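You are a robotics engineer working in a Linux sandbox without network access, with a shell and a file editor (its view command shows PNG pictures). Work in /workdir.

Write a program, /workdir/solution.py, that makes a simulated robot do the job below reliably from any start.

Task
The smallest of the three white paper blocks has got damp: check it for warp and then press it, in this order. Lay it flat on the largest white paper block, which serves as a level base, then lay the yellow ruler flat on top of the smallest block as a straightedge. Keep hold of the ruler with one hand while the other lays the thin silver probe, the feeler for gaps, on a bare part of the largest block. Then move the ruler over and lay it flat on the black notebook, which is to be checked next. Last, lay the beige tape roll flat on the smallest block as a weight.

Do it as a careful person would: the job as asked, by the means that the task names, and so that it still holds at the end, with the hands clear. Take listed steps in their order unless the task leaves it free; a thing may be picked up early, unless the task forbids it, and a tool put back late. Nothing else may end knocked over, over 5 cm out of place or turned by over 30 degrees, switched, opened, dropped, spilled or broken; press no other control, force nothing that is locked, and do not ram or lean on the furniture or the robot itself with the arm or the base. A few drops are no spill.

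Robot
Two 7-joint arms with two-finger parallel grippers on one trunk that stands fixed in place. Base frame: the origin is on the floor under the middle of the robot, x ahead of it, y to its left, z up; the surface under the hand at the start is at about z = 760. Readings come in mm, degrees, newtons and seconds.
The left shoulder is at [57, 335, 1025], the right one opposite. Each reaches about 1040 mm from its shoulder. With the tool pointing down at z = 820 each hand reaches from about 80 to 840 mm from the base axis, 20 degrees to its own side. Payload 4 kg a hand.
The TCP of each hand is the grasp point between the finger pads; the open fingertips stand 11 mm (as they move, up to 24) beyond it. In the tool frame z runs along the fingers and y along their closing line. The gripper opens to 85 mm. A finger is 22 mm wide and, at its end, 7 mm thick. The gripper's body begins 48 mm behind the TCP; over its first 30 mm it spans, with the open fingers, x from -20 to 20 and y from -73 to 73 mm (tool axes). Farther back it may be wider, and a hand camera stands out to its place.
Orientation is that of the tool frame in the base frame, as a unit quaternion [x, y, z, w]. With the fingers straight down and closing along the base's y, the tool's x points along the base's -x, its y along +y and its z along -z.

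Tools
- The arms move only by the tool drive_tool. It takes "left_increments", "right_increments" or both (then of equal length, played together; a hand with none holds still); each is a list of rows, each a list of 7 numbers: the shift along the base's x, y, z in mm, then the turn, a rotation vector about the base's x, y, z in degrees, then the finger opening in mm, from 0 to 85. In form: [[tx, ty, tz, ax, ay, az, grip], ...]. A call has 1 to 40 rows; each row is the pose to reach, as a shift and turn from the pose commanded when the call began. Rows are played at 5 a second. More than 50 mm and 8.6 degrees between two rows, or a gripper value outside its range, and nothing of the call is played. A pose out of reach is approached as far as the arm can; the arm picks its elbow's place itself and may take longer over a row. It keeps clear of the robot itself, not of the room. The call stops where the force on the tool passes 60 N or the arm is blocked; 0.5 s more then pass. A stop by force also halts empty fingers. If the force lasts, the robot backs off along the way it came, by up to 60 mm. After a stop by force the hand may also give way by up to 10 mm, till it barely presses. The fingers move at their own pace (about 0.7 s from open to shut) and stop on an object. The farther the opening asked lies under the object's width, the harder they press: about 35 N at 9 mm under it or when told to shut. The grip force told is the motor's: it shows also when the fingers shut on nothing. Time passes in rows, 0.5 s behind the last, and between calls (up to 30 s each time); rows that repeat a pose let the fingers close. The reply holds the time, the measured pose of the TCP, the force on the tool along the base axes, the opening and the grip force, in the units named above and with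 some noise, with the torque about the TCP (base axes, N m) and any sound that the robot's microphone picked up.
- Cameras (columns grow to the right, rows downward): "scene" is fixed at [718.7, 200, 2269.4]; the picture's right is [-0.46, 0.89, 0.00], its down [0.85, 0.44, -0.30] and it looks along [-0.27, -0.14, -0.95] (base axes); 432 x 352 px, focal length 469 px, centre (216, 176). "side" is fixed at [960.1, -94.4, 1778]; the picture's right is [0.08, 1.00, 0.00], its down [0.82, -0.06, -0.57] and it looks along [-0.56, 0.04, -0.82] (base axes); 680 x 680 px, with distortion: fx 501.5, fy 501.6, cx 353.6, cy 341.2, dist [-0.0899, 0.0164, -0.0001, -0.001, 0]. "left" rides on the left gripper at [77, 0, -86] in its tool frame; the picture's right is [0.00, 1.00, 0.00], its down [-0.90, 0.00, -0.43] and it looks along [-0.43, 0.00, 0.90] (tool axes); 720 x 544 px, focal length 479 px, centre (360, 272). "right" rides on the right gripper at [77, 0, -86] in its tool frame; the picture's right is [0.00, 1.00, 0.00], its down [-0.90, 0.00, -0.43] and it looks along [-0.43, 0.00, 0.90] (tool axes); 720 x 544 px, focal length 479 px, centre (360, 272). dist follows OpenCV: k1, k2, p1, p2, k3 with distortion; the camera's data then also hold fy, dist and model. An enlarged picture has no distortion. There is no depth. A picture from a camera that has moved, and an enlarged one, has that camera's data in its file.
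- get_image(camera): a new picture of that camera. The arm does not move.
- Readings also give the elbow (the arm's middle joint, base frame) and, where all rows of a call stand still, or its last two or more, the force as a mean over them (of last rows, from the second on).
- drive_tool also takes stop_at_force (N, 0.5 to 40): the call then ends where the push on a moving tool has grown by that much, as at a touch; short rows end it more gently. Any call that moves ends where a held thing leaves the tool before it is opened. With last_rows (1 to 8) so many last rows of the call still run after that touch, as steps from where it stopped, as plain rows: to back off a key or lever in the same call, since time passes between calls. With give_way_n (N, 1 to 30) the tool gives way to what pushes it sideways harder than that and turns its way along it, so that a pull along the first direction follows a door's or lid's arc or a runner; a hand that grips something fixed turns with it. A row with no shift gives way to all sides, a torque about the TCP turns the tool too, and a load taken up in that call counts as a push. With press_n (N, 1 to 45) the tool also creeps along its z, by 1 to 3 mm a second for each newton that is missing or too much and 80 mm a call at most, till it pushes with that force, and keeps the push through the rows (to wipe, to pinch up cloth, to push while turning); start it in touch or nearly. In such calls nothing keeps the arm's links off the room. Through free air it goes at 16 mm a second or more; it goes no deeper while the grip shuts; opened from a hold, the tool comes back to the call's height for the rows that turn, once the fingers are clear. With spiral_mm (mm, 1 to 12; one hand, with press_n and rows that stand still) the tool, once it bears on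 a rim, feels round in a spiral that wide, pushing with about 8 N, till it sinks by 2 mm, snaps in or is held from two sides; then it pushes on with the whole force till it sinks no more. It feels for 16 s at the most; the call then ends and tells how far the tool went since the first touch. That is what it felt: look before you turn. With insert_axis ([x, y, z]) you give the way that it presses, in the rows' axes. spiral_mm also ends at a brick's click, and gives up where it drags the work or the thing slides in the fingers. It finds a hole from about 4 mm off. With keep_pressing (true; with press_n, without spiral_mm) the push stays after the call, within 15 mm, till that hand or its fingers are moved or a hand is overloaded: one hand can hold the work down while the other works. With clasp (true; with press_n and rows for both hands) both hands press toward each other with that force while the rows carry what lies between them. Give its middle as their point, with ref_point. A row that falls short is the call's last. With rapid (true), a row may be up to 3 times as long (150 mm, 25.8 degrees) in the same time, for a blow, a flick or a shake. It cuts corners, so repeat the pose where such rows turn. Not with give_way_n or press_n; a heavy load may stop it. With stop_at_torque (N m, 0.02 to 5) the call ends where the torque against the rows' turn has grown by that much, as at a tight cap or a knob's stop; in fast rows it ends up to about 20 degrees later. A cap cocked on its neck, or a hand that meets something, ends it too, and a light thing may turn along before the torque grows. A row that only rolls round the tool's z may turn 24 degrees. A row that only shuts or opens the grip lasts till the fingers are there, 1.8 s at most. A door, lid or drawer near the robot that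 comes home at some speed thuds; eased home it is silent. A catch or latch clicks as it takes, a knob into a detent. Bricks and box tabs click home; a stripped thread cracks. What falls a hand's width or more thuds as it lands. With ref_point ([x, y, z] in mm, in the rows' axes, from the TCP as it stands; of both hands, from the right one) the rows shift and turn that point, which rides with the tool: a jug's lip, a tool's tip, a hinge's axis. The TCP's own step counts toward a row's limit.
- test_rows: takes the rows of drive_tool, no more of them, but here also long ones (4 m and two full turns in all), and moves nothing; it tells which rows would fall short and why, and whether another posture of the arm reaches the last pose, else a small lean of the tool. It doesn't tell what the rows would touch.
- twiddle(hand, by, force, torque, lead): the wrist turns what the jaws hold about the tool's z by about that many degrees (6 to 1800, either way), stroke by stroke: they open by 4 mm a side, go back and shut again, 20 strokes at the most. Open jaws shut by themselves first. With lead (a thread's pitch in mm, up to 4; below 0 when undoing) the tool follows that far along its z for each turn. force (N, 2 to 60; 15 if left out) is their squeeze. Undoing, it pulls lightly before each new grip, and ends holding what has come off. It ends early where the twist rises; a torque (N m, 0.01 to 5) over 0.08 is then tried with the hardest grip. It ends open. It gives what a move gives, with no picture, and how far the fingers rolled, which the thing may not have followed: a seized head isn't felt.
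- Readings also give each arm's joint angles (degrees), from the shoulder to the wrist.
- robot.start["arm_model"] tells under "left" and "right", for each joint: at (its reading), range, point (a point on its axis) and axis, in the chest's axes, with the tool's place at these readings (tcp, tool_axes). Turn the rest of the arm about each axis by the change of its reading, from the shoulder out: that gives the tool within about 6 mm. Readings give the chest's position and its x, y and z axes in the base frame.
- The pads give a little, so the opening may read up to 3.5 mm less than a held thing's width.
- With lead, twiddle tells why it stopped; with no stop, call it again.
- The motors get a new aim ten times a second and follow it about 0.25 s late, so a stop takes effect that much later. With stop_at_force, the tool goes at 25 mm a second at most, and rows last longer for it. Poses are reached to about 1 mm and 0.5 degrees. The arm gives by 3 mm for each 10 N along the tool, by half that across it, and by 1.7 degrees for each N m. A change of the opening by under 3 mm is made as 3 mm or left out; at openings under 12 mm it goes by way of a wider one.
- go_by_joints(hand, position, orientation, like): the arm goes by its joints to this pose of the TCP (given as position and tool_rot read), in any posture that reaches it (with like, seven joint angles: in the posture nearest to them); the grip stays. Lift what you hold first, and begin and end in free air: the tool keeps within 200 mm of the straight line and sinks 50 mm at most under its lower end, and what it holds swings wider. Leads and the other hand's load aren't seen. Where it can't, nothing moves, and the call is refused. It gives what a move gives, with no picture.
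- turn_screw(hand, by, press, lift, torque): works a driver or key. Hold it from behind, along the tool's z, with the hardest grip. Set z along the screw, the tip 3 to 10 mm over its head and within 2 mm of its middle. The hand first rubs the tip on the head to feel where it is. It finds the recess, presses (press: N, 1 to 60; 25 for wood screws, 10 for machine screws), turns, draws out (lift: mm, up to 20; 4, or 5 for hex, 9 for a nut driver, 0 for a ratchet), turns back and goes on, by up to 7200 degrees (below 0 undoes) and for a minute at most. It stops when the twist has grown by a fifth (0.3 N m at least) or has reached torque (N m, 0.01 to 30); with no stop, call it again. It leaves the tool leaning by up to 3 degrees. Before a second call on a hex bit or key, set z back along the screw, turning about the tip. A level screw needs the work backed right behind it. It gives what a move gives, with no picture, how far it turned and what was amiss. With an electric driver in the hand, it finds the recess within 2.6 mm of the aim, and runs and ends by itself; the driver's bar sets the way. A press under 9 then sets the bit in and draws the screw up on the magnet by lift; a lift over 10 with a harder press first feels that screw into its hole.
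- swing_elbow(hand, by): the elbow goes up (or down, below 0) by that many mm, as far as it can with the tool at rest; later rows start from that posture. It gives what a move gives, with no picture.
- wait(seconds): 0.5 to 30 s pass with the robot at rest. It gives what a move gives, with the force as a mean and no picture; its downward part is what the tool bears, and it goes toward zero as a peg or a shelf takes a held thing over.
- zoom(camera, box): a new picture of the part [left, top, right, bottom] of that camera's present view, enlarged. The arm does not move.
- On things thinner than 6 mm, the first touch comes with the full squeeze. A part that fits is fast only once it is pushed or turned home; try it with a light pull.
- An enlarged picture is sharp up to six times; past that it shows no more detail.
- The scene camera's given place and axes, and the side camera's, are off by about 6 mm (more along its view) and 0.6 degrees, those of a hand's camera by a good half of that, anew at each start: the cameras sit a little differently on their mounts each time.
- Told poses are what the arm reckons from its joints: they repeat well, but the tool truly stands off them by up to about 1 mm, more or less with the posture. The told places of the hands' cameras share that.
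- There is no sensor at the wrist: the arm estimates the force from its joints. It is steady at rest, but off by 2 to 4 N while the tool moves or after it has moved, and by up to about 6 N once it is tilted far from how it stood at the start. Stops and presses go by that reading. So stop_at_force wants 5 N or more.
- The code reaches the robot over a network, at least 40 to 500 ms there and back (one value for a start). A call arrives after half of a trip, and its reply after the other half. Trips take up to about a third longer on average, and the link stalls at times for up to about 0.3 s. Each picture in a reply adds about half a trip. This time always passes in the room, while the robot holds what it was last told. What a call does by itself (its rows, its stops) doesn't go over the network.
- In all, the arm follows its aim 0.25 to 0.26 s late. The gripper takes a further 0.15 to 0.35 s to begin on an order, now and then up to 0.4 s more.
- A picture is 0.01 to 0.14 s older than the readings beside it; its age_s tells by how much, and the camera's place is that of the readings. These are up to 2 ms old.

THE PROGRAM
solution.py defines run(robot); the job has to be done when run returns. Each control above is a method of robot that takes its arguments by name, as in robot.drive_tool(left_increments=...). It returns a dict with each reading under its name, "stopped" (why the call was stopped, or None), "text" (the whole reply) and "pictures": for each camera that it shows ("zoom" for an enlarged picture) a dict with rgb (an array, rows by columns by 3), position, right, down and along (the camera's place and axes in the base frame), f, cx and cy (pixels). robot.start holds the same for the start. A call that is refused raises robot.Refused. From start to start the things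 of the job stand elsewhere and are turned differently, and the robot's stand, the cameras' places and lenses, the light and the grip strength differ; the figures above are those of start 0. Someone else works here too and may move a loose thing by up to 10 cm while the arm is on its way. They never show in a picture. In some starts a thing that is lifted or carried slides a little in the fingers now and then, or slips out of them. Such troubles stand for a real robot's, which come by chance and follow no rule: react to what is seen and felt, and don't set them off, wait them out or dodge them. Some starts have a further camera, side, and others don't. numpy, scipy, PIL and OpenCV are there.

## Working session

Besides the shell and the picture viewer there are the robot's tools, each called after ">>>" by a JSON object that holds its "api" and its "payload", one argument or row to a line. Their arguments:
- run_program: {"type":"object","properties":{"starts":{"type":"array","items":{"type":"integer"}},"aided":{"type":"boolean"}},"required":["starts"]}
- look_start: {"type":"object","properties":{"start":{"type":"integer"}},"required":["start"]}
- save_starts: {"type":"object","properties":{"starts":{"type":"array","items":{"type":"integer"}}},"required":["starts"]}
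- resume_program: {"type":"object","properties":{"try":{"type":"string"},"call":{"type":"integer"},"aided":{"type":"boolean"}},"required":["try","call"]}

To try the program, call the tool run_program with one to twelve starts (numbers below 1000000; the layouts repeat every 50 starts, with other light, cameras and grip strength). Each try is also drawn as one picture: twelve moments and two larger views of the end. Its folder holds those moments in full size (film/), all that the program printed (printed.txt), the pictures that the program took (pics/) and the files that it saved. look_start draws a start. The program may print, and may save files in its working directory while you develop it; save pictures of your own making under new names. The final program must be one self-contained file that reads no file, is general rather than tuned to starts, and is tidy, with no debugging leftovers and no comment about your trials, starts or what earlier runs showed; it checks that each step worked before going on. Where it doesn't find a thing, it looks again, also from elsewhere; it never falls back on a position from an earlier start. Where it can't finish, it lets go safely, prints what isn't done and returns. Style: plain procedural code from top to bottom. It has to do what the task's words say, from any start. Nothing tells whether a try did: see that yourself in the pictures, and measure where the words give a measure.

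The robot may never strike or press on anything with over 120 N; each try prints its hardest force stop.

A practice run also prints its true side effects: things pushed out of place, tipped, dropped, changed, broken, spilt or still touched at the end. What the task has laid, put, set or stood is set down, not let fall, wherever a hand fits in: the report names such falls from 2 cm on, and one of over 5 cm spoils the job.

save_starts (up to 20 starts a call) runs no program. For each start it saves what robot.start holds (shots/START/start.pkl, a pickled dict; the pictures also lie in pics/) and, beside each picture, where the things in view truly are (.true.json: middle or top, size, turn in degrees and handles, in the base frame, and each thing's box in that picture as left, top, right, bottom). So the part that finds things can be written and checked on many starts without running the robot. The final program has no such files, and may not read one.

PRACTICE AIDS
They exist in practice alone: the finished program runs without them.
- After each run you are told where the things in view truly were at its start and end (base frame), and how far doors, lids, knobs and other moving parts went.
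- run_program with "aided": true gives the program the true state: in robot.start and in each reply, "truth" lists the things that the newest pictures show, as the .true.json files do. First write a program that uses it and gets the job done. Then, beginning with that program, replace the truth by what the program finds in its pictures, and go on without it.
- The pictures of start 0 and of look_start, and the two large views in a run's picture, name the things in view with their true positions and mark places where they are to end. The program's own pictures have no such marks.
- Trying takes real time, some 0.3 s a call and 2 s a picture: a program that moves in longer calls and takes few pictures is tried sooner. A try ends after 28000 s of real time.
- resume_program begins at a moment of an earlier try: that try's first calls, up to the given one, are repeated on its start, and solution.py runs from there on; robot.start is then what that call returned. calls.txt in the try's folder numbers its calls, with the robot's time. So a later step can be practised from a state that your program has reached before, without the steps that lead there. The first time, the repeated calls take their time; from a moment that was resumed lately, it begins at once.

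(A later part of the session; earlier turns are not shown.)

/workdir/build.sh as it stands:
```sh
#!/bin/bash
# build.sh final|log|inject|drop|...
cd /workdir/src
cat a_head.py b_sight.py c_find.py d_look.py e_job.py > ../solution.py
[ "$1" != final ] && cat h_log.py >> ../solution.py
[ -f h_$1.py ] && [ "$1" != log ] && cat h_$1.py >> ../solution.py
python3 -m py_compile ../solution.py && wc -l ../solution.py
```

>>> {"api": "run_program", "payload": {
  "starts": [30,31,32,33,34,35,36,37,38,39]
}}

```text
start 30: the program ran to its end; ended at 220 s after 135 calls; force stops 0; side effects: none; picture: runs/029_start30/film.png
truly, at the start (base frame, mm): postcard block middle [357.0, -179.0, 765.0], turned -6.0 degrees; large paper block middle [417.0, -3.0, 765.0], turned 4.0 degrees; ruler middle [510.0, 350.0, 761.0], turned -90.0 degrees; stirring probe middle [550.0, -236.0, 764.0], turned -100.0 degrees; notebook middle [381.0, 353.0, 766.0], turned -161.0 degrees; masking tape middle [425.0, -334.0, 772.0], turned -151.0 degrees; quinacridone gold tube middle [634.0, 56.0, 766.0], turned 3.0 degrees; quinacridone gold half pan middle [648.0, 210.0, 765.0], turned 12.0 degrees; french ultramarine half pan middle [653.0, 108.0, 765.0], turned -84.0 degrees; ultramarine blue half pan middle [657.0, 132.0, 765.0], turned -84.0 degrees; alizarin crimson half pan middle [658.0, 159.0, 765.0], turned -91.0 degrees; naphthol red half pan middle [658.0, 180.0, 765.0], turned -92.0 degrees; sap green half pan middle [655.0, 88.0, 765.0], turned -92.0 degrees; burnt sienna tube middle [628.0, -238.0, 768.0], turned -94.0 degrees; leaf green half pan middle [655.0, 65.0, 765.0], turned -88.0 degrees; quinacridone red half pan middle [667.0, 199.0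, 765.0], turned -98.0 degrees
truly, at the end (base frame, mm): postcard block middle [460.0, -52.0, 775.0], turned 4.0 degrees; large paper block middle [421.0, -55.0, 765.0], turned 4.0 degrees; ruler middle [380.0, 353.0, 774.0], turned -71.0 degrees; stirring probe middle [322.0, -61.0, 773.0], turned -86.0 degrees; notebook middle [381.0, 353.0, 766.0], turned -161.0 degrees; masking tape middle [459.0, -55.0, 792.0], turned -152.0 degrees; watercolor block middle [645.0, 450.0, 765.0], turned -87.0 degrees; fine marker middle [634.0, -347.0, 765.0], turned -96.0 degrees; sponge middle [615.0, 605.0, 776.0]; pencil middle [660.0, -420.0, 764.0], turned 6.0 degrees; cerulean blue tube middle [634.0, -275.0, 768.0], turned -87.0 degrees; marker cap middle [684.0, -352.0, 765.0], turned -96.0 degrees; burnt sienna tube middle [628.0, -238.0, 768.0], turned -94.0 degrees; cerulean blue tube cap middle [671.0, -273.0, 770.0], turned -87.0 degrees; arylide yellow deep half pan middle [667.0, 266.0, 765.0], turned 4.0 degrees; round brush middle [743.0, 451.0, 764.0], turned 91.0 degrees
truly, parts that move: palette tin lid turns from 0 (shut) to 182 (open) degrees: 182 at the start, 182 to 182 on the way, 182 at the end; scale tare button slides from 0 (shut) to 2 (open) mm: -0 at the start, -0 to -0 on the way, -0 at the end
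The ruler is not in the left hand.
Done.

start 31: the program ran to its end; ended at 197 s after 105 calls; force stops 0; side effects: none; picture: runs/029_start31/film.png
truly, at the start (base frame, mm): postcard block middle [435.0, -179.0, 765.0], turned -88.0 degrees; large paper block middle [485.0, 13.0, 765.0], turned 1.0 degrees; ruler middle [560.0, 350.0, 761.0], turned -90.0 degrees; stirring probe middle [552.0, -240.0, 764.0], turned -126.0 degrees; notebook middle [428.0, 304.0, 766.0], turned 178.0 degrees; masking tape middle [527.0, -417.0, 772.0], turned 173.0 degrees; quinacridone gold tube middle [684.0, 56.0, 766.0], turned 3.0 degrees; french ultramarine half pan middle [703.0, 108.0, 765.0], turned -84.0 degrees; ultramarine blue half pan middle [707.0, 132.0, 765.0], turned -84.0 degrees; alizarin crimson half pan middle [708.0, 159.0, 765.0], turned -91.0 degrees; quinacridone gold half pan middle [698.0, 210.0, 765.0], turned 12.0 degrees; naphthol red half pan middle [708.0, 180.0, 765.0], turned -92.0 degrees; sap green half pan middle [705.0, 88.0, 765.0], turned -92.0 degrees; leaf green half pan middle [705.0, 65.0, 765.0], turned -88.0 degrees; quinacridone red half pan middle [717.0, 199.0, 765.0], turned -98.0 degrees; quinacridone burnt orange half pan middle [714.0, 225.0, 765.0], turned -56.0 degrees
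truly, at the end (base frame, mm): postcard block middle [535.0, 11.0, 775.0], turned -89.0 degrees; large paper block middle [485.0, 13.0, 765.0], turned 1.0 degrees; ruler middle [425.0, 304.0, 774.0], turned -91.0 degrees; stirring probe middle [386.0, 12.0, 773.0], turned -89.0 degrees; notebook middle [428.0, 304.0, 766.0], turned 178.0 degrees; masking tape middle [533.0, 11.0, 792.0], turned 175.0 degrees; watercolor block middle [695.0, 450.0, 765.0], turned -87.0 degrees; sponge middle [665.0, 605.0, 776.0]; fine marker middle [684.0, -347.0, 765.0], turned -96.0 degrees; pencil middle [710.0, -420.0, 764.0], turned 6.0 degrees; cerulean blue tube middle [684.0, -275.0, 768.0], turned -87.0 degrees; marker cap middle [734.0, -352.0, 765.0], turned -96.0 degrees; burnt sienna tube middle [678.0, -238.0, 768.0], turned -94.0 degrees; cerulean blue tube cap middle [721.0, -273.0, 770.0], turned -87.0 degrees; arylide yellow deep half pan middle [717.0, 266.0, 765.0], turned 4.0 degrees; burnt sienna tube cap middle [715.0, -240.0, 770.0], turned -94.0 degrees
truly, parts that move: palette tin lid turns from 0 (shut) to 182 (open) degrees: 182 at the start, 182 to 182 on the way, 182 at the end
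Done.

start 32: the program ran to its end; ended at 358 s after 146 calls; force stops 0; side effects: none; picture: runs/029_start32/film.png
truly, at the start (base frame, mm): postcard block middle [444.0, -171.0, 765.0], turned 136.0 degrees; large paper block middle [480.0, 100.0, 765.0], turned -90.0 degrees; ruler middle [560.0, 400.0, 761.0], turned -90.0 degrees; stirring probe middle [485.0, -296.0, 764.0], turned 174.0 degrees; notebook middle [422.0, 366.0, 766.0], turned -165.0 degrees; masking tape middle [521.0, -414.0, 772.0], turned 144.0 degrees; fine marker middle [684.0, -297.0, 765.0], turned -96.0 degrees; cerulean blue tube middle [684.0, -225.0, 768.0], turned -87.0 degrees; burnt sienna tube middle [678.0, -188.0, 768.0], turned -94.0 degrees; cerulean blue tube cap middle [721.0, -223.0, 770.0], turned -87.0 degrees; burnt sienna tube cap middle [715.0, -190.0, 770.0], turned -94.0 degrees; pencil middle [710.0, -370.0, 764.0], turned 6.0 degrees; marker cap middle [734.0, -302.0, 765.0], turned -96.0 degrees; palette tin middle [680.0, -70.0, 767.0], turned -90.0 degrees; blank half pan middle [820.0, -198.0, 766.0], turned -60.0 degrees; quinacridone gold half pan middle [698.0, 260.0, 765.0], turned 12.0 degrees
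truly, at the end (base frame, mm): postcard block middle [523.0, -147.0, 765.0], turned 141.0 degrees; large paper block middle [480.0, 100.0, 765.0], turned -90.0 degrees; ruler middle [560.0, 400.0, 761.0], turned -90.0 degrees; stirring probe middle [485.0, -296.0, 764.0], turned 174.0 degrees; notebook middle [422.0, 366.0, 766.0], turned -165.0 degrees; masking tape middle [521.0, -414.0, 772.0], turned 144.0 degrees; watercolor block middle [695.0, 500.0, 765.0], turned -87.0 degrees; pencil middle [710.0, -370.0, 764.0], turned 6.0 degrees; fine marker middle [684.0, -297.0, 765.0], turned -96.0 degrees; sponge middle [665.0, 655.0, 776.0]; arylide yellow deep half pan middle [717.0, 316.0, 765.0], turned 4.0 degrees; quinacridone gold half pan middle [698.0, 260.0, 765.0], turned 12.0 degrees; quinacridone burnt orange half pan middle [714.0, 275.0, 765.0], turned -56.0 degrees; cerulean blue tube middle [684.0, -225.0, 768.0], turned -87.0 degrees; marker cap middle [734.0, -302.0, 765.0], turned -96.0 degrees; quinacridone red half pan middle [717.0, 249.0, 765.0], turned -98.0 degrees
truly, parts that move: palette tin lid turns from 0 (shut) to 182 (open) degrees: 182 at the start, 182 to 182 on the way, 182 at the end
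A hand met something beside the small block.
A hand met something beside the small block.
Stopped: the small block could not be laid on the large one. Not done: lay the small block on the large one; hold the ruler on it and lay the probe; lay the ruler on the notebook; lay the tape on the small block.

start 33: the program ran to its end; ended at 193 s after 109 calls; force stops 0; side effects: none; picture: runs/029_start33/film.png
truly, at the start (base frame, mm): postcard block middle [383.0, -207.0, 765.0], turned -141.0 degrees; large paper block middle [410.0, 60.0, 765.0], turned 164.0 degrees; ruler middle [510.0, 400.0, 761.0], turned -90.0 degrees; stirring probe middle [541.0, -198.0, 764.0], turned 75.0 degrees; notebook middle [383.0, 525.0, 766.0], turned -12.0 degrees; masking tape middle [485.0, -434.0, 772.0], turned -120.0 degrees; quinacridone gold half pan middle [648.0, 260.0, 765.0], turned 12.0 degrees; naphthol red half pan middle [658.0, 230.0, 765.0], turned -92.0 degrees; alizarin crimson half pan middle [658.0, 209.0, 765.0], turned -91.0 degrees; quinacridone burnt orange half pan middle [664.0, 275.0, 765.0], turned -56.0 degrees; quinacridone red half pan middle [667.0, 249.0, 765.0], turned -98.0 degrees; ultramarine blue half pan middle [657.0, 182.0, 765.0], turned -84.0 degrees; burnt sienna tube middle [628.0, -188.0, 768.0], turned -94.0 degrees; palette tin middle [630.0, -70.0, 767.0], turned -90.0 degrees; french ultramarine half pan middle [653.0, 158.0, 765.0], turned -84.0 degrees; arylide yellow deep half pan middle [667.0, 316.0, 765.0], turned 4.0 degrees
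truly, at the end (base frame, mm): postcard block middle [364.0, 70.0, 775.0], turned 169.0 degrees; large paper block middle [410.0, 60.0, 765.0], turned 164.0 degrees; ruler middle [386.0, 522.0, 774.0], turned -102.0 degrees; stirring probe middle [508.0, 38.0, 773.0], turned 75.0 degrees; notebook middle [383.0, 525.0, 766.0], turned -12.0 degrees; masking tape middle [364.0, 68.0, 792.0], turned -122.0 degrees; watercolor block middle [645.0, 500.0, 765.0], turned -87.0 degrees; pencil middle [660.0, -370.0, 764.0], turned 6.0 degrees; fine marker middle [634.0, -297.0, 765.0], turned -96.0 degrees; sponge middle [615.0, 655.0, 776.0]; arylide yellow deep half pan middle [667.0, 316.0, 765.0], turned 4.0 degrees; quinacridone gold half pan middle [648.0, 260.0, 765.0], turned 12.0 degrees; quinacridone burnt orange half pan middle [664.0, 275.0, 765.0], turned -56.0 degrees; marker cap middle [684.0, -302.0, 765.0], turned -96.0 degrees; cerulean blue tube middle [634.0, -225.0, 768.0], turned -87.0 degrees; round brush middle [743.0, 501.0, 764.0], turned 91.0 degrees
truly, parts that move: palette tin lid turns from 0 (shut) to 182 (open) degrees: 182 at the start, 182 to 182 on the way, 182 at the end; scale tare button slides from 0 (shut) to 2 (open) mm: -0 at the start, -0 to -0 on the way, -0 at the end
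A hand met something beside the small block.
Done.

start 34: the program ran to its end; ended at 200 s after 118 calls; force stops 0; side effects: none; picture: runs/029_start34/film.png
truly, at the start (base frame, mm): postcard block middle [474.0, -177.0, 765.0], turned 103.0 degrees; large paper block middle [480.0, 50.0, 765.0], turned -90.0 degrees; ruler middle [560.0, 350.0, 761.0], turned -90.0 degrees; stirring probe middle [603.0, -121.0, 764.0], turned -89.0 degrees; notebook middle [433.0, 484.0, 766.0], turned 7.0 degrees; masking tape middle [487.0, -491.0, 772.0], turned -11.0 degrees; quinacridone gold half pan middle [698.0, 210.0, 765.0], turned 12.0 degrees; naphthol red half pan middle [708.0, 180.0, 765.0], turned -92.0 degrees; alizarin crimson half pan middle [708.0, 159.0, 765.0], turned -91.0 degrees; quinacridone burnt orange half pan middle [714.0, 225.0, 765.0], turned -56.0 degrees; quinacridone red half pan middle [717.0, 199.0, 765.0], turned -98.0 degrees; ultramarine blue half pan middle [707.0, 132.0, 765.0], turned -84.0 degrees; arylide yellow deep half pan middle [717.0, 266.0, 765.0], turned 4.0 degrees; french ultramarine half pan middle [703.0, 108.0, 765.0], turned -84.0 degrees; quinacridone gold tube middle [684.0, 56.0, 766.0], turned 3.0 degrees; sap green half pan middle [705.0, 88.0, 765.0], turned -92.0 degrees
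truly, at the end (base frame, mm): postcard block middle [475.0, 87.0, 775.0], turned 90.0 degrees; large paper block middle [480.0, 50.0, 765.0], turned -90.0 degrees; ruler middle [434.0, 485.0, 774.0], turned -84.0 degrees; stirring probe middle [479.0, -47.0, 773.0], turned 0.0 degrees; notebook middle [433.0, 484.0, 766.0], turned 7.0 degrees; masking tape middle [474.0, 86.0, 792.0], turned -11.0 degrees; watercolor block middle [695.0, 450.0, 765.0], turned -87.0 degrees; sponge middle [665.0, 605.0, 776.0]; fine marker middle [684.0, -347.0, 765.0], turned -96.0 degrees; pencil middle [710.0, -420.0, 764.0], turned 6.0 degrees; cerulean blue tube middle [684.0, -275.0, 768.0], turned -87.0 degrees; marker cap middle [734.0, -352.0, 765.0], turned -96.0 degrees; burnt sienna tube middle [678.0, -238.0, 768.0], turned -94.0 degrees; cerulean blue tube cap middle [721.0, -273.0, 770.0], turned -87.0 degrees; arylide yellow deep half pan middle [717.0, 266.0, 765.0], turned 4.0 degrees; burnt sienna tube cap middle [715.0, -240.0, 770.0], turned -94.0 degrees
truly, parts that move: palette tin lid turns from 0 (shut) to 182 (open) degrees: 182 at the start, 182 to 182 on the way, 182 at the end
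The probe is not in the right hand.
Done.

start 35: the program ran to its end; ended at 175 s after 98 calls; force stops 0; side effects: none; picture: runs/029_start35/film.png
truly, at the start (base frame, mm): postcard block middle [470.0, -200.0, 765.0], turned -90.0 degrees; large paper block middle [457.0, 45.0, 765.0], turned 93.0 degrees; ruler middle [573.0, 390.0, 761.0], turned -87.0 degrees; stirring probe middle [560.0, -200.0, 764.0], turned -90.0 degrees; notebook middle [457.0, 323.0, 766.0], turned 1.0 degrees; masking tape middle [505.0, -517.0, 772.0], turned 142.0 degrees; quinacridone gold half pan middle [698.0, 210.0, 765.0], turned 12.0 degrees; naphthol red half pan middle [708.0, 180.0, 765.0], turned -92.0 degrees; alizarin crimson half pan middle [708.0, 159.0, 765.0], turned -91.0 degrees; ultramarine blue half pan middle [707.0, 132.0, 765.0], turned -84.0 degrees; quinacridone burnt orange half pan middle [714.0, 225.0, 765.0], turned -56.0 degrees; quinacridone red half pan middle [717.0, 199.0, 765.0], turned -98.0 degrees; french ultramarine half pan middle [703.0, 108.0, 765.0], turned -84.0 degrees; quinacridone gold tube middle [684.0, 56.0, 766.0], turned 3.0 degrees; arylide yellow deep half pan middle [717.0, 266.0, 765.0], turned 4.0 degrees; sap green half pan middle [705.0, 88.0, 765.0], turned -92.0 degrees
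truly, at the end (base frame, mm): postcard block middle [456.0, 82.0, 775.0], turned -87.0 degrees; large paper block middle [457.0, 45.0, 765.0], turned 93.0 degrees; ruler middle [458.0, 334.0, 774.0], turned -90.0 degrees; stirring probe middle [462.0, -55.0, 773.0], turned 3.0 degrees; notebook middle [457.0, 323.0, 766.0], turned 1.0 degrees; masking tape middle [453.0, 83.0, 792.0], turned 144.0 degrees; watercolor block middle [695.0, 450.0, 765.0], turned -87.0 degrees; sponge middle [665.0, 605.0, 776.0]; fine marker middle [684.0, -347.0, 765.0], turned -96.0 degrees; pencil middle [710.0, -420.0, 764.0], turned 6.0 degrees; cerulean blue tube middle [684.0, -275.0, 768.0], turned -87.0 degrees; marker cap middle [734.0, -352.0, 765.0], turned -96.0 degrees; burnt sienna tube middle [678.0, -238.0, 768.0], turned -94.0 degrees; cerulean blue tube cap middle [721.0, -273.0, 770.0], turned -87.0 degrees; arylide yellow deep half pan middle [717.0, 266.0, 765.0], turned 4.0 degrees; burnt sienna tube cap middle [715.0, -240.0, 770.0], turned -94.0 degrees
truly, parts that move: palette tin lid turns from 0 (shut) to 182 (open) degrees: 182 at the start, 182 to 182 on the way, 182 at the end; scale tare button slides from 0 (shut) to 2 (open) mm: -0 at the start, -0 to -0 on the way, -0 at the end
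Done.

start 36: the program ran to its end; ended at 206 s after 109 calls; force stops 0; side effects: none; picture: runs/029_start36/film.png
truly, at the start (base frame, mm): postcard block middle [411.0, -335.0, 765.0], turned -114.0 degrees; large paper block middle [481.0, 32.0, 765.0], turned 10.0 degrees; ruler middle [560.0, 350.0, 761.0], turned -90.0 degrees; stirring probe middle [530.0, -127.0, 764.0], turned -163.0 degrees; notebook middle [440.0, 370.0, 766.0], turned 0.0 degrees; masking tape middle [428.0, -516.0, 772.0], turned -152.0 degrees; fine marker middle [684.0, -347.0, 765.0], turned -96.0 degrees; cerulean blue tube middle [684.0, -275.0, 768.0], turned -87.0 degrees; burnt sienna tube middle [678.0, -238.0, 768.0], turned -94.0 degrees; cerulean blue tube cap middle [721.0, -273.0, 770.0], turned -87.0 degrees; burnt sienna tube cap middle [715.0, -240.0, 770.0], turned -94.0 degrees; pencil middle [710.0, -420.0, 764.0], turned 6.0 degrees; marker cap middle [734.0, -351.0, 765.0], turned -96.0 degrees; quinacridone gold tube middle [684.0, 56.0, 766.0], turned 3.0 degrees; french ultramarine half pan middle [703.0, 108.0, 765.0], turned -84.0 degrees; quinacridone gold half pan middle [698.0, 210.0, 765.0], turned 12.0 degrees
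truly, at the end (base frame, mm): postcard block middle [532.0, 44.0, 775.0], turned -82.0 degrees; large paper block middle [481.0, 32.0, 765.0], turned 10.0 degrees; ruler middle [445.0, 370.0, 774.0], turned -90.0 degrees; stirring probe middle [383.0, 20.0, 773.0], turned 100.0 degrees; notebook middle [440.0, 370.0, 766.0], turned 0.0 degrees; masking tape middle [533.0, 44.0, 792.0], turned -152.0 degrees; watercolor block middle [695.0, 450.0, 765.0], turned -87.0 degrees; sponge middle [665.0, 605.0, 776.0]; fine marker middle [684.0, -347.0, 765.0], turned -96.0 degrees; pencil middle [710.0, -420.0, 764.0], turned 6.0 degrees; cerulean blue tube middle [684.0, -275.0, 768.0], turned -87.0 degrees; marker cap middle [734.0, -351.0, 765.0], turned -96.0 degrees; burnt sienna tube middle [678.0, -238.0, 768.0], turned -94.0 degrees; cerulean blue tube cap middle [721.0, -273.0, 770.0], turned -87.0 degrees; arylide yellow deep half pan middle [717.0, 267.0, 765.0], turned 4.0 degrees; burnt sienna tube cap middle [715.0, -240.0, 770.0], turned -94.0 degrees
truly, parts that move: palette tin lid turns from 0 (shut) to 182 (open) degrees: 182 at the start, 182 to 182 on the way, 182 at the end
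The ruler is not in the left hand.
Done.

start 37: the program ran to its end; ended at 336 s after 213 calls; force stops 0; side effects: none; picture: runs/029_start37/film.png
truly, at the start (base frame, mm): postcard block middle [452.0, -150.0, 765.0], turned -51.0 degrees; large paper block middle [480.0, 100.0, 765.0], turned -90.0 degrees; ruler middle [577.0, 425.0, 761.0], turned -89.0 degrees; stirring probe middle [500.0, -292.0, 764.0], turned -161.0 degrees; notebook middle [437.0, 436.0, 766.0], turned 179.0 degrees; masking tape middle [464.0, -403.0, 772.0], turned -83.0 degrees; burnt sienna tube middle [678.0, -188.0, 768.0], turned -94.0 degrees; cerulean blue tube middle [684.0, -225.0, 768.0], turned -87.0 degrees; palette tin middle [680.0, -70.0, 767.0], turned -90.0 degrees; burnt sienna tube cap middle [715.0, -190.0, 770.0], turned -94.0 degrees; cerulean blue tube cap middle [721.0, -223.0, 770.0], turned -87.0 degrees; fine marker middle [684.0, -297.0, 765.0], turned -96.0 degrees; palette tin lid middle [753.0, -70.0, 766.0], turned to 182.0 degrees (shut 0.0, open 182.0); quinacridone gold half pan middle [698.0, 260.0, 765.0], turned 12.0 degrees; naphthol red half pan middle [708.0, 230.0, 765.0], turned -92.0 degrees; quinacridone burnt orange half pan middle [714.0, 275.0, 765.0], turned -56.0 degrees
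truly, at the end (base frame, mm): postcard block middle [428.0, 158.0, 775.0], turned -88.0 degrees; large paper block middle [435.0, 125.0, 765.0], turned -89.0 degrees; ruler middle [433.0, 436.0, 774.0], turned -91.0 degrees; stirring probe middle [437.0, 27.0, 773.0], turned -179.0 degrees; notebook middle [437.0, 436.0, 766.0], turned 179.0 degrees; masking tape middle [428.0, 157.0, 792.0], turned -84.0 degrees; watercolor block middle [695.0, 500.0, 765.0], turned -87.0 degrees; pencil middle [710.0, -370.0, 764.0], turned 6.0 degrees; fine marker middle [684.0, -297.0, 765.0], turned -96.0 degrees; sponge middle [665.0, 655.0, 776.0]; arylide yellow deep half pan middle [717.0, 316.0, 765.0], turned 4.0 degrees; quinacridone gold half pan middle [698.0, 260.0, 765.0], turned 12.0 degrees; quinacridone burnt orange half pan middle [714.0, 275.0, 765.0], turned -56.0 degrees; cerulean blue tube middle [684.0, -225.0, 768.0], turned -87.0 degrees; marker cap middle [734.0, -302.0, 765.0], turned -96.0 degrees; quinacridone red half pan middle [717.0, 249.0, 765.0], turned -98.0 degrees
truly, parts that move: palette tin lid turns from 0 (shut) to 182 (open) degrees: 182 at the start, 182 to 182 on the way, 182 at the end
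The ruler is not in the left hand.
The ruler is not in the left hand.
The ruler is not in the left hand.
The probe is not in the right hand.
The ruler is not in the left hand.
The probe is not in the right hand.
Done.

start 38: the program ran to its end; ended at 176 s after 108 calls; force stops 0; side effects: none; picture: runs/029_start38/film.png
truly, at the start (base frame, mm): postcard block middle [391.0, -210.0, 765.0], turned 106.0 degrees; large paper block middle [390.0, 70.0, 765.0], turned 96.0 degrees; ruler middle [510.0, 350.0, 761.0], turned -90.0 degrees; stirring probe middle [515.0, -403.0, 764.0], turned 102.0 degrees; notebook middle [402.0, 508.0, 766.0], turned 4.0 degrees; masking tape middle [607.0, -499.0, 772.0], turned -1.0 degrees; burnt sienna tube middle [628.0, -238.0, 768.0], turned -94.0 degrees; cerulean blue tube middle [634.0, -275.0, 768.0], turned -87.0 degrees; palette tin middle [630.0, -120.0, 767.0], turned -90.0 degrees; burnt sienna tube cap middle [665.0, -240.0, 770.0], turned -94.0 degrees; quinacridone gold tube middle [634.0, 56.0, 766.0], turned 3.0 degrees; cerulean blue tube cap middle [671.0, -273.0, 770.0], turned -87.0 degrees; french ultramarine half pan middle [653.0, 108.0, 765.0], turned -84.0 degrees; ultramarine blue half pan middle [657.0, 132.0, 765.0], turned -84.0 degrees; sap green half pan middle [655.0, 88.0, 765.0], turned -92.0 degrees; alizarin crimson half pan middle [658.0, 159.0, 765.0], turned -91.0 degrees
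truly, at the end (base frame, mm): postcard block middle [383.0, 109.0, 775.0], turned 97.0 degrees; large paper block middle [390.0, 70.0, 765.0], turned 96.0 degrees; ruler middle [406.0, 509.0, 774.0], turned -87.0 degrees; stirring probe middle [397.0, -28.0, 773.0], turned -174.0 degrees; notebook middle [402.0, 508.0, 766.0], turned 3.0 degrees; masking tape middle [381.0, 109.0, 792.0], turned 0.0 degrees; watercolor block middle [645.0, 450.0, 765.0], turned -87.0 degrees; sponge middle [615.0, 605.0, 776.0]; fine marker middle [634.0, -347.0, 765.0], turned -96.0 degrees; pencil middle [660.0, -420.0, 764.0], turned 6.0 degrees; cerulean blue tube middle [634.0, -275.0, 768.0], turned -87.0 degrees; marker cap middle [684.0, -351.0, 765.0], turned -96.0 degrees; burnt sienna tube middle [628.0, -238.0, 768.0], turned -94.0 degrees; arylide yellow deep half pan middle [667.0, 267.0, 765.0], turned 4.0 degrees; round brush middle [743.0, 451.0, 764.0], turned 91.0 degrees; quinacridone burnt orange half pan middle [664.0, 225.0, 765.0], turned -55.0 degrees
truly, parts that move: palette tin lid turns from 0 (shut) to 182 (open) degrees: 182 at the start, 182 to 182 on the way, 182 at the end; scale tare button slides from 0 (shut) to 2 (open) mm: -0 at the start, -0 to -0 on the way, -0 at the end
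The probe is not in the right hand.
Done.

start 39: the program ran to its end; ended at 177 s after 105 calls; force stops 0; side effects: none; picture: runs/029_start39/film.png
truly, at the start (base frame, mm): postcard block middle [413.0, -142.0, 765.0], turned -80.0 degrees; large paper block middle [463.0, 101.0, 765.0], turned -171.0 degrees; ruler middle [560.0, 400.0, 761.0], turned -90.0 degrees; stirring probe middle [560.0, -176.0, 764.0], turned -83.0 degrees; notebook middle [442.0, 367.0, 766.0], turned 1.0 degrees; masking tape middle [458.0, -344.0, 772.0], turned -125.0 degrees; quinacridone gold half pan middle [698.0, 260.0, 765.0], turned 12.0 degrees; quinacridone burnt orange half pan middle [714.0, 275.0, 765.0], turned -56.0 degrees; naphthol red half pan middle [708.0, 230.0, 765.0], turned -92.0 degrees; quinacridone red half pan middle [717.0, 249.0, 765.0], turned -98.0 degrees; arylide yellow deep half pan middle [717.0, 316.0, 765.0], turned 4.0 degrees; alizarin crimson half pan middle [708.0, 209.0, 765.0], turned -91.0 degrees; ultramarine blue half pan middle [707.0, 182.0, 765.0], turned -84.0 degrees; burnt sienna tube middle [678.0, -188.0, 768.0], turned -94.0 degrees; french ultramarine half pan middle [703.0, 158.0, 765.0], turned -84.0 degrees; cerulean blue tube middle [684.0, -225.0, 768.0], turned -87.0 degrees
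truly, at the end (base frame, mm): postcard block middle [511.0, 108.0, 775.0], turned -81.0 degrees; large paper block middle [463.0, 101.0, 765.0], turned -171.0 degrees; ruler middle [446.0, 366.0, 774.0], turned -89.0 degrees; stirring probe middle [366.0, 87.0, 773.0], turned -81.0 degrees; notebook middle [442.0, 367.0, 766.0], turned 1.0 degrees; masking tape middle [511.0, 106.0, 792.0], turned -126.0 degrees; watercolor block middle [695.0, 500.0, 765.0], turned -87.0 degrees; pencil middle [710.0, -370.0, 764.0], turned 6.0 degrees; fine marker middle [684.0, -297.0, 765.0], turned -96.0 degrees; sponge middle [665.0, 655.0, 776.0]; arylide yellow deep half pan middle [717.0, 316.0, 765.0], turned 4.0 degrees; quinacridone gold half pan middle [698.0, 260.0, 765.0], turned 12.0 degrees; quinacridone burnt orange half pan middle [714.0, 275.0, 765.0], turned -56.0 degrees; cerulean blue tube middle [684.0, -225.0, 768.0], turned -87.0 degrees; marker cap middle [734.0, -302.0, 765.0], turned -96.0 degrees; quinacridone red half pan middle [717.0, 249.0, 765.0], turned -98.0 degrees
truly, parts that move: palette tin lid turns from 0 (shut) to 182 (open) degrees: 182 at the start, 182 to 182 on the way, 182 at the end
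Done.
```

View /workdir/runs/029_start32/film.png

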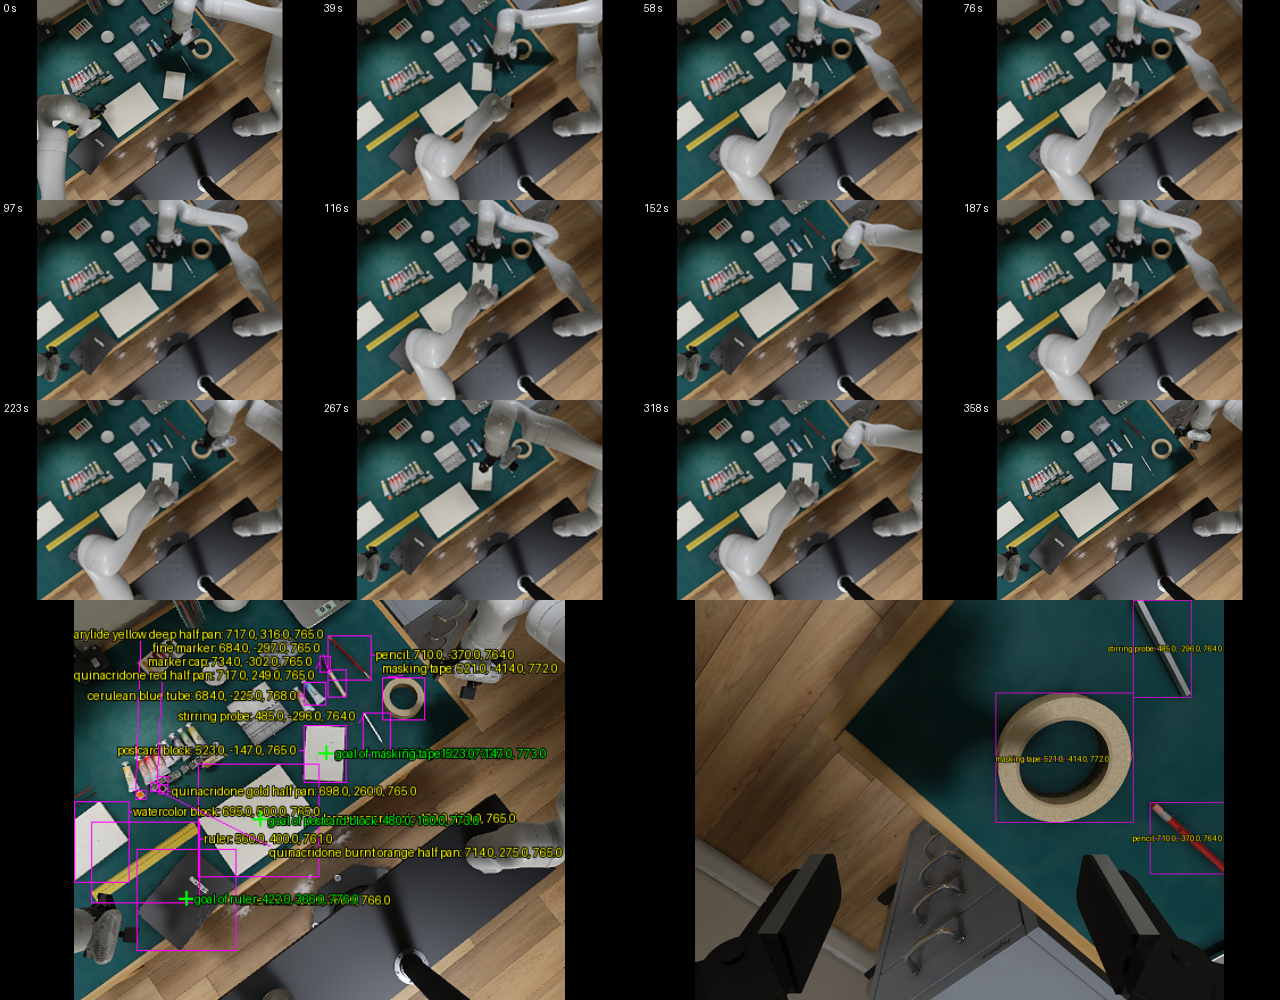

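```bash
cd /workdir && cp solution.py old/final_v1.py && cut -c1-230 runs/029_start32/calls.txt | sed -n 12,60p
```

```text
12 10.8 s get_image
13 33.4 s drive_tool
14 33.5 s get_image
15 33.7 s get_image
16 35.1 s drive_tool
17 37.5 s drive_tool
18 37.6 s get_image
19 37.8 s get_image
20 39.1 s drive_tool
21 40.0 s drive_tool
22 43.4 s drive_tool
23 45.4 s drive_tool
24 45.5 s get_image
25 49.5 s drive_tool
26 50.5 s drive_tool
27 55.0 s go_by_joints
28 58.4 s drive_tool
29 59.7 s drive_tool
30 64.2 s go_by_joints
31 66.0 s drive_tool
32 69.3 s drive_tool
33 71.6 s drive_tool
34 71.8 s get_image
35 75.8 s drive_tool
36 76.8 s drive_tool
37 81.3 s go_by_joints
38 84.7 s drive_tool
39 84.8 s get_image
40 85.0 s get_image
41 86.3 s drive_tool
42 88.1 s drive_tool
43 89.6 s drive_tool
44 91.0 s drive_tool
45 92.2 s drive_tool
46 93.0 s drive_tool
47 97.0 s drive_tool
48 99.1 s drive_tool
49 99.2 s get_image
50 103.1 s drive_tool
51 104.1 s drive_tool
52 108.9 s go_by_joints
53 113.1 s drive_tool
54 113.2 s get_image
55 113.4 s get_image
56 114.5 s drive_tool
57 116.4 s drive_tool
58 117.8 s drive_tool
59 119.0 s drive_tool
60 120.1 s drive_tool
```

```bash
cd /workdir && ./build.sh log
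```

```text
1462 ../solution.py
```

>>> {"api": "run_program", "payload": {
  "starts": [32],
  "aided": true
}}

```text
start 32: the program ran to its end; ended at 168 s after 98 calls; force stops 0; side effects: none; picture: runs/030_start32/film.png
truly, at the start (base frame, mm): postcard block middle [444.0, -171.0, 765.0], turned 136.0 degrees; large paper block middle [480.0, 100.0, 765.0], turned -90.0 degrees; ruler middle [560.0, 400.0, 761.0], turned -90.0 degrees; stirring probe middle [485.0, -296.0, 764.0], turned 174.0 degrees; notebook middle [422.0, 366.0, 766.0], turned -165.0 degrees; masking tape middle [521.0, -414.0, 772.0], turned 144.0 degrees; fine marker middle [684.0, -297.0, 765.0], turned -96.0 degrees; cerulean blue tube middle [684.0, -225.0, 768.0], turned -87.0 degrees; burnt sienna tube middle [678.0, -188.0, 768.0], turned -94.0 degrees; cerulean blue tube cap middle [721.0, -223.0, 770.0], turned -87.0 degrees; burnt sienna tube cap middle [715.0, -190.0, 770.0], turned -94.0 degrees; pencil middle [710.0, -370.0, 764.0], turned 6.0 degrees; marker cap middle [734.0, -302.0, 765.0], turned -96.0 degrees; palette tin middle [680.0, -70.0, 767.0], turned -90.0 degrees; blank half pan middle [820.0, -198.0, 766.0], turned -60.0 degrees; quinacridone gold half pan middle [698.0, 260.0, 765.0], turned 12.0 degrees
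truly, at the end (base frame, mm): postcard block middle [474.0, 137.0, 775.0], turned 89.0 degrees; large paper block middle [480.0, 100.0, 765.0], turned -90.0 degrees; ruler middle [419.0, 364.0, 774.0], turned -55.0 degrees; stirring probe middle [478.0, 0.0, 773.0], turned 180.0 degrees; notebook middle [422.0, 366.0, 766.0], turned -165.0 degrees; masking tape middle [473.0, 137.0, 792.0], turned 145.0 degrees; watercolor block middle [695.0, 500.0, 765.0], turned -87.0 degrees; pencil middle [710.0, -370.0, 764.0], turned 6.0 degrees; fine marker middle [684.0, -297.0, 765.0], turned -96.0 degrees; sponge middle [665.0, 655.0, 776.0]; arylide yellow deep half pan middle [717.0, 316.0, 765.0], turned 4.0 degrees; quinacridone gold half pan middle [698.0, 260.0, 765.0], turned 12.0 degrees; quinacridone burnt orange half pan middle [714.0, 275.0, 765.0], turned -56.0 degrees; cerulean blue tube middle [684.0, -225.0, 768.0], turned -87.0 degrees; marker cap middle [734.0, -302.0, 765.0], turned -96.0 degrees; quinacridone red half pan middle [717.0, 249.0, 765.0], turned -98.0 degrees
truly, parts that move: palette tin lid turns from 0 (shut) to 182 (open) degrees: 182 at the start, 182 to 182 on the way, 182 at the end
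Done.
```

```bash
cd /workdir && sed -n 20,110p runs/030_start32/log.txt | grep -v "view " | cut -c1-260
```

```text
   recognise probe True [507.7, -298.5, 174.0, 760.0] ERR [0.9, -0.2, -0.0, -0.4] cpu 4.5 seen 1.00 agree 0.99 worst 0.99 pin 0 at [508.0, -298.0, 174.0, 760.0]
   recognise tape True [521.3, -413.7, 0.0, 760.0] ERR [0.3, 0.3, 0.0, 0.4] cpu 0.7 seen 1.00 agree 0.98 worst 0.97 pin 1 at [521.0, -414.0, 0.0, 760.0]
   grip small block mid [0. 0.] turn 0.0 open None free 46.0
try_clasp
    13 t31.1 try_clasp |l [376.6, -107.0, 850.4] y46 F[-1.1, -1.1, 0.8] g0.0 j43 |r [511.4, -233.8, 849.7] y46 F[1.5, 0.2, -0.8] g0.0 j174 
   confirm small block True [444.2, -171.1, 136.3, 760.0] ERR [0.2, -0.1, 0.3, 0.0] cpu 0.1 seen 1.00 agree 1.00 worst 0.99 pin 1 at [444.0, -171.0, 136.0, 760.0]
    16 t32.8 try_clasp |l [378.0, -106.8, 812.3] y47 F[-3.0, -2.2, -0.2] g0.0 j39 |r [510.8, -234.9, 813.7] y46 F[2.4, 1.3, 0.9] g0.0 j174 
    17 t35.5 try_clasp |l [377.3, -107.6, 786.8] y46 F[-2.4, -2.0, 1.0] g0.0 j36 |r [511.0, -234.9, 785.8] y46 F[2.8, 1.1, 0.7] g0.0 j174 
   confirm small block True [444.0, -169.8, 136.7, 760.0] ERR [0.0, 1.2, 0.7, 0.0] cpu 0.1 seen 0.38 agree 1.00 worst 1.00 pin 1 at [444.0, -170.0, 137.0, 760.0]
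    20 t39.8 clasp_move |l [382.4, -113.9, 787.5] y46 F[-17.2, 14.5, 10.6] g0.0 j39 |r [505.1, -232.1, 787.2] y46 F[16.8, -15.5, -2.1] g0.0 j171 
    21 t42.4 clasp_move |l [382.3, -112.8, 811.7] y46 F[-17.4, 12.7, -1.5] g0.0 j42 |r [504.7, -231.3, 819.4] y46 F[17.5, -14.3, -0.5] g0.0 j172 
        >> postcard block [445.0, -172.0, 794.0] 136.0 tilt 3
  -> try_clasp True
    22 t49.8 clasp_move |l [470.9, 218.4, 816.9] y1 F[-1.8, 18.9, -0.3] g0.0 j128 |r [473.4, 50.1, 812.7] y-1 F[3.2, -23.0, -1.8] g0.0 j101 
        >> postcard block [474.0, 134.0, 793.0] 90.0 tilt 1
    23 t51.1 clasp_move |l [474.2, 220.9, 817.3] y-0 F[-1.6, 20.3, -0.4] g0.0 j129 |r [475.2, 53.0, 813.0] y-1 F[1.6, -23.2, -1.4] g0.0 j101 
        >> postcard block [476.0, 137.0, 793.0] 90.0 tilt 1
   confirm large block True [479.1, 100.4, 90.0, 760.0] ERR [-0.9, 0.4, 0.0, 0.0] cpu 0.1 seen 0.18 agree 1.00 worst 1.00 pin 1 at [479.0, 100.0, 90.0, 760.0]
    26 t53.8 clasp_move |l [474.6, 221.9, 801.1] y-0 F[-2.1, 20.5, -0.8] g0.0 j128 |r [475.1, 53.5, 798.3] y-1 F[1.7, -23.2, -0.6] g0.0 j100 
        >> postcard block [476.0, 138.0, 777.0] 90.0 tilt 1
    27 t55.6 unclasp |l [473.2, 230.3, 810.3] y-1 F[-2.8, -0.5, 0.3] g0.0 j132 |r [472.7, 44.4, 809.9] y-1 F[2.7, 1.3, -0.2] g0.0 j102 
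        >> postcard block [474.0, 137.0, 775.0] 89.0 tilt 0
    28 t56.8 unclasp |l [472.8, 230.6, 848.3] y-1 F[-1.1, -0.5, 1.1] g0.0 j134 |r [472.2, 44.0, 847.5] y-1 F[1.1, -0.3, -0.5] g0.0 j103 
    29 t57.6 lay_small_block |l [472.9, 230.3, 847.3] y-1 F[-1.3, -0.1, 0.5] g0.0 j134 |r [472.1, 44.0, 848.4] y-1 F[2.5, 0.0, -1.0] g0.0 j103 
    30 t59.8 park |l [439.7, 459.8, 980.8] y45 F[-1.2, -0.9, -1.0] g0.0 j124 
locate right large block small block
    31 t61.6 locate |r [449.3, 98.1, 1054.2] y37 F[1.4, 0.8, 0.1] g85.1 j146 
   confirm large block True [479.9, 100.1, 90.1, 760.0] ERR [-0.1, 0.1, 0.1, 0.0] cpu 0.0 seen 0.90 agree 1.00 worst 1.00 pin 1 at [480.0, 100.0, 90.0, 760.0]
   confirm small block True [473.7, 136.9, 89.2, 770.0] ERR [-0.3, -0.1, 0.2, 0.0] cpu 0.0 seen 1.00 agree 1.00 worst 1.00 pin 1 at [474.0, 137.0, 89.0, 770.0]
    33 t62.7 park |l [440.0, 460.8, 980.1] y45 F[-0.5, -1.4, -1.7] g0.0 j124 
pick_up right probe
   grip probe mid [0. 0.] turn 0.0 open 24.5 free 33.0
try_pinch right probe
    34 t66.3 try_pinch |r [508.4, -298.3, 849.2] y-6 F[2.5, 1.8, -0.7] g24.3 j124 
   confirm probe True [509.5, -298.2, 174.3, 760.0] ERR [2.6, 0.1, 0.3, -0.4] cpu 0.1 seen 0.82 agree 0.99 worst 0.98 pin 0 at [509.0, -298.0, 174.0, 760.0]
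    36 t68.4 try_pinch |r [509.9, -299.0, 819.7] y-6 F[2.3, 0.3, 0.4] g24.3 j123 
    37 t71.9 touch_down |r [508.7, -298.4, 783.7] y-6 F[1.6, 0.8, 1.2] g24.3 j120 stopped in row 14 (right hand): touch
   confirm probe True [510.2, -298.2, 174.8, 760.0] ERR [3.3, 0.1, 0.8, -0.4] cpu 0.2 seen 0.38 agree 1.00 worst 1.00 pin 0 at [510.0, -298.0, 175.0, 760.0]
    39 t73.2 shut_on |r [509.1, -298.5, 783.7] y-6 F[1.8, 0.8, 2.6] g24.3 j120 
    40 t75.0 set_grip |r [509.6, -298.5, 784.2] y-6 F[2.4, 0.0, 2.4] g6.5 j120 
    41 t76.7 try_pinch |r [509.1, -298.3, 818.8] y-6 F[0.9, 0.8, -1.3] g6.5 j122 
        >> stirring probe [484.0, -296.0, 799.0] 174.0 tilt 1
  -> try_pinch True
    42 t78.3 park |r [429.8, -380.1, 821.0] y-6 F[2.2, 0.9, -0.7] g6.5 j127 
        >> stirring probe [405.0, -378.0, 801.0] 174.0 tilt 1
pick_up left ruler
   grip ruler mid [0. 0.] turn 0.0 open 46.0 free 24.2
try_pinch left ruler
    43 t80.3 try_pinch |l [559.6, 400.4, 845.9] y90 F[-0.2, -1.2, -1.5] g46.4 j70 
   confirm ruler True [557.9, 398.9, 90.0, 760.0] ERR [-2.1, -1.1, 0.0, 0.4] cpu 0.0 seen 0.76 agree 1.00 worst 1.00 pin 1 at [558.0, 399.0, 90.0, 760.0]
    45 t81.6 try_pinch |l [557.4, 399.1, 817.6] y90 F[-2.3, -1.5, -1.5] g46.4 j70 
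    46 t85.3 touch_down |l [557.2, 398.8, 781.2] y90 F[-0.3, -0.6, 1.0] g46.4 j68 stopped in row 15 (left hand): touch
   confirm ruler True [558.1, 398.9, 90.1, 760.0] ERR [-1.9, -1.1, 0.1, 0.4] cpu 0.0 seen 0.23 agree 1.00 worst 1.00 pin 0 at [558.0, 399.0, 90.0, 760.0]
    48 t86.3 shut_on |l [557.5, 398.8, 781.2] y90 F[-0.2, -0.7, 2.2] g46.4 j68 
    49 t88.0 set_grip |l [558.1, 398.7, 782.9] y90 F[-1.2, 0.0, 8.3] g34.0 j68 
    50 t89.6 try_pinch |l [557.5, 399.5, 815.9] y90 F[-0.5, -2.6, -0.2] g34.0 j70 
        >> ruler [558.0, 401.0, 794.0] -90.0 tilt 0
  -> try_pinch True
lay_on left small block
    51 t92.8 lay_on |l [473.6, 143.3, 818.9] y0 F[0.3, -2.3, 1.2] g34.0 j112 
        >> ruler [475.0, 143.0, 797.0] -180.0 tilt 0
   confirm small block True [472.9, 137.6, 89.2, 770.0] ERR [-1.1, 0.6, 0.2, 0.0] cpu 0.0 seen 0.46 agree 1.00 worst 1.00 pin 1 at [473.0, 138.0, 89.0, 770.0]
    53 t93.9 lay_on |l [472.7, 144.4, 818.6] y0 F[0.3, -1.4, 2.1] g34.0 j111 
    54 t96.1 touch_down |l [473.0, 144.4, 803.2] y-0 F[-2.1, -3.1, 0.6] g34.0 j111 stopped in row 8 (left hand): touch
        >> ruler [475.0, 144.0, 781.0] 180.0 tilt 0
   confirm small block True [472.9, 137.4, 89.2, 770.0] ERR [-1.1, 0.4, 0.2, 0.0] cpu 0.0 seen 0.43 agree 1.00 worst 1.00 pin 1 at [473.0, 137.0, 89.0, 770.0]
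  -> lay_on True
    56 t97.2 hold_ruler_on_block |l [473.0, 144.4, 803.1] y-0 F[-3.5, -2.9, 6.1] g34.0 j111 
lay_on right large block
    57 t101.0 lay_on |r [500.7, -1.7, 819.6] y-0 F[2.3, 0.1, 0.4] g6.1 j108 
        >> stirring probe [476.0, 2.0, 800.0] -180.0 tilt 11
   confirm large block True [479.9, 100.0, 90.1, 760.0] ERR [-0.1, -0.0, 0.1, 0.0] cpu 0.0 seen 0.09 agree 1.00 worst 1.00 pin 0 at [480.0, 100.0, 90.0, 760.0]
    59 t102.0 lay_on |r [502.3, -2.2, 819.8] y0 F[2.8, 0.6, -1.7] g6.1 j108 
    60 t104.9 touch_down |r [502.6, -2.7, 794.9] y0 F[1.5, 0.1, 0.2] g6.1 j107 stopped in row 11 (right hand): touch
        >> stirring probe [478.0, 1.0, 775.0] -180.0 tilt 11
   confirm large block True [479.9, 99.9, 90.1, 760.0] ERR [-0.1, -0.1, 0.1, 0.0] cpu 0.0 seen 0.07 agree 1.00 worst 1.00 pin 0 at [480.0, 100.0, 90.0, 760.0]
```

>>> {"api": "resume_program", "payload": {
  "try": "029_start32",
  "call": 24,
  "aided": true
}}

```text
start 32: the program crashed; ended at 46 s after 2 calls; force stops 0; side effects: none; picture: runs/031_start32/film.png
truly, at the start (base frame, mm): postcard block middle [444.0, -171.0, 765.0], turned 136.0 degrees; large paper block middle [480.0, 100.0, 765.0], turned -90.0 degrees; ruler middle [560.0, 400.0, 761.0], turned -90.0 degrees; stirring probe middle [485.0, -296.0, 764.0], turned 174.0 degrees; notebook middle [422.0, 366.0, 766.0], turned -165.0 degrees; masking tape middle [521.0, -414.0, 772.0], turned 144.0 degrees; fine marker middle [684.0, -297.0, 765.0], turned -96.0 degrees; cerulean blue tube middle [684.0, -225.0, 768.0], turned -87.0 degrees; burnt sienna tube middle [678.0, -188.0, 768.0], turned -94.0 degrees; cerulean blue tube cap middle [721.0, -223.0, 770.0], turned -87.0 degrees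; burnt sienna tube cap middle [715.0, -190.0, 770.0], turned -94.0 degrees; pencil middle [710.0, -370.0, 764.0], turned 6.0 degrees; marker cap middle [734.0, -302.0, 765.0], turned -96.0 degrees; palette tin middle [680.0, -70.0, 767.0], turned -90.0 degrees; blank half pan middle [820.0, -198.0, 766.0], turned -60.0 degrees; quinacridone gold half pan middle [698.0, 260.0, 765.0], turned 12.0 degrees
truly, at the end (base frame, mm): postcard block middle [523.0, -147.0, 765.0], turned 141.0 degrees; large paper block middle [480.0, 100.0, 765.0], turned -90.0 degrees; ruler middle [560.0, 400.0, 761.0], turned -90.0 degrees; stirring probe middle [485.0, -296.0, 764.0], turned 174.0 degrees; notebook middle [422.0, 366.0, 766.0], turned -165.0 degrees; masking tape middle [521.0, -414.0, 772.0], turned 144.0 degrees; watercolor block middle [695.0, 500.0, 765.0], turned -87.0 degrees; sponge middle [665.0, 655.0, 776.0]; arylide yellow deep half pan middle [717.0, 316.0, 765.0], turned 4.0 degrees; quinacridone gold half pan middle [698.0, 260.0, 765.0], turned 12.0 degrees; quinacridone burnt orange half pan middle [714.0, 275.0, 765.0], turned -56.0 degrees; quinacridone red half pan middle [717.0, 249.0, 765.0], turned -98.0 degrees; naphthol red half pan middle [708.0, 230.0, 765.0], turned -92.0 degrees; round brush middle [793.0, 501.0, 764.0], turned 91.0 degrees; arylide yellow deep tube middle [774.0, 313.0, 768.0], turned -105.0 degrees; alizarin crimson half pan middle [708.0, 209.0, 765.0], turned -91.0 degrees
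truly, parts that move: palette tin lid turns from 0 (shut) to 182 (open) degrees: 182 at the start, 182 to 182 on the way, 182 at the end
^^^^^^^^^^^^^^^^^^^^^^^^
  File "solution.py", line 228, in move
    if drive(job, rows, **options):
       ~~~~~^^^^^^^^^^^^^^^^^^^^^^
  File "solution.py", line 1408, in drive
    s=_drive(job,rows,**o); r=job.now; DEV['n']+=1
  File "solution.py", line 199, in drive
    job.now = job.robot.drive_tool(**increments, **options)
              ~~~~~~~~~~~~~~~~~~~~^^^^^^^^^^^^^^^^^^^^^^^^^
           ~~~~~~~~~~~~^^
Refused: row 1 steps farther than a row can; nothing moved

During handling of the above exception, another exception occurred:

Traceback (most recent call last):
  File "solution.py", line 1460, in run
    try: _run(robot)
         ~~~~^^^^^^^
  File "solution.py", line 1384, in run
    give_up(job)
    ~~~~~~~^^^^^
  File "solution.py", line 1442, in w
    before={n:p.copy() for n,p in job.places.items()}; t0=time.process_time(); r=f(job,*a,**k)
                                                                                 ~^^^^^^^^^^^^
  File "solution.py", line 1341, in give_up
    park(job, hand)
    ~~~~^^^^^^^^^^^
  File "solution.py", line 325, in park
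    travel(job, {hand: (at_height(spot, TABLE + 220.0), 45.0 * SIDE[hand], 0.0)})
    ~~~~~~^^^^^^^^^^^^^^^^^^^^^^^^^^^^^^^^^^^^^^^^^^^^^^^^^^^^^^^^^^^^^^^^^^^^^^^
  File "solution.py", line 256, in travel
    if (not low or move(job, low, step=12.0)) and move(job, goals, step=25.0 if any(loads) else 45.0):
                                                  ~~~~^^^^^^^^^^^^^^^^^^^^^^^^^^^^^^^^^^^^^^^^^^^^^^^
  File "solution.py", line 228, in move
    if drive(job, rows, **options):
       ~~~~~^^^^^^^^^^^^^^^^^^^^^^
  File "solution.py", line 1408, in drive
    s=_drive(job,rows,**o); r=job.now; DEV['n']+=1
  File "solution.py", line 199, in drive
    job.now = job.robot.drive_tool(**increments, **options)
              ~~~~~~~~~~~~~~~~~~~~^^^^^^^^^^^^^^^^^^^^^^^^^
Refused: row 1 steps farther than a row can; nothing moved
```

```bash
cd /workdir && d=$(ls -d runs/031*); echo $d; sed -n 15,90p $d/log.txt | grep -v "view " | cut -c1-330
```

```text
runs/031_start32
```

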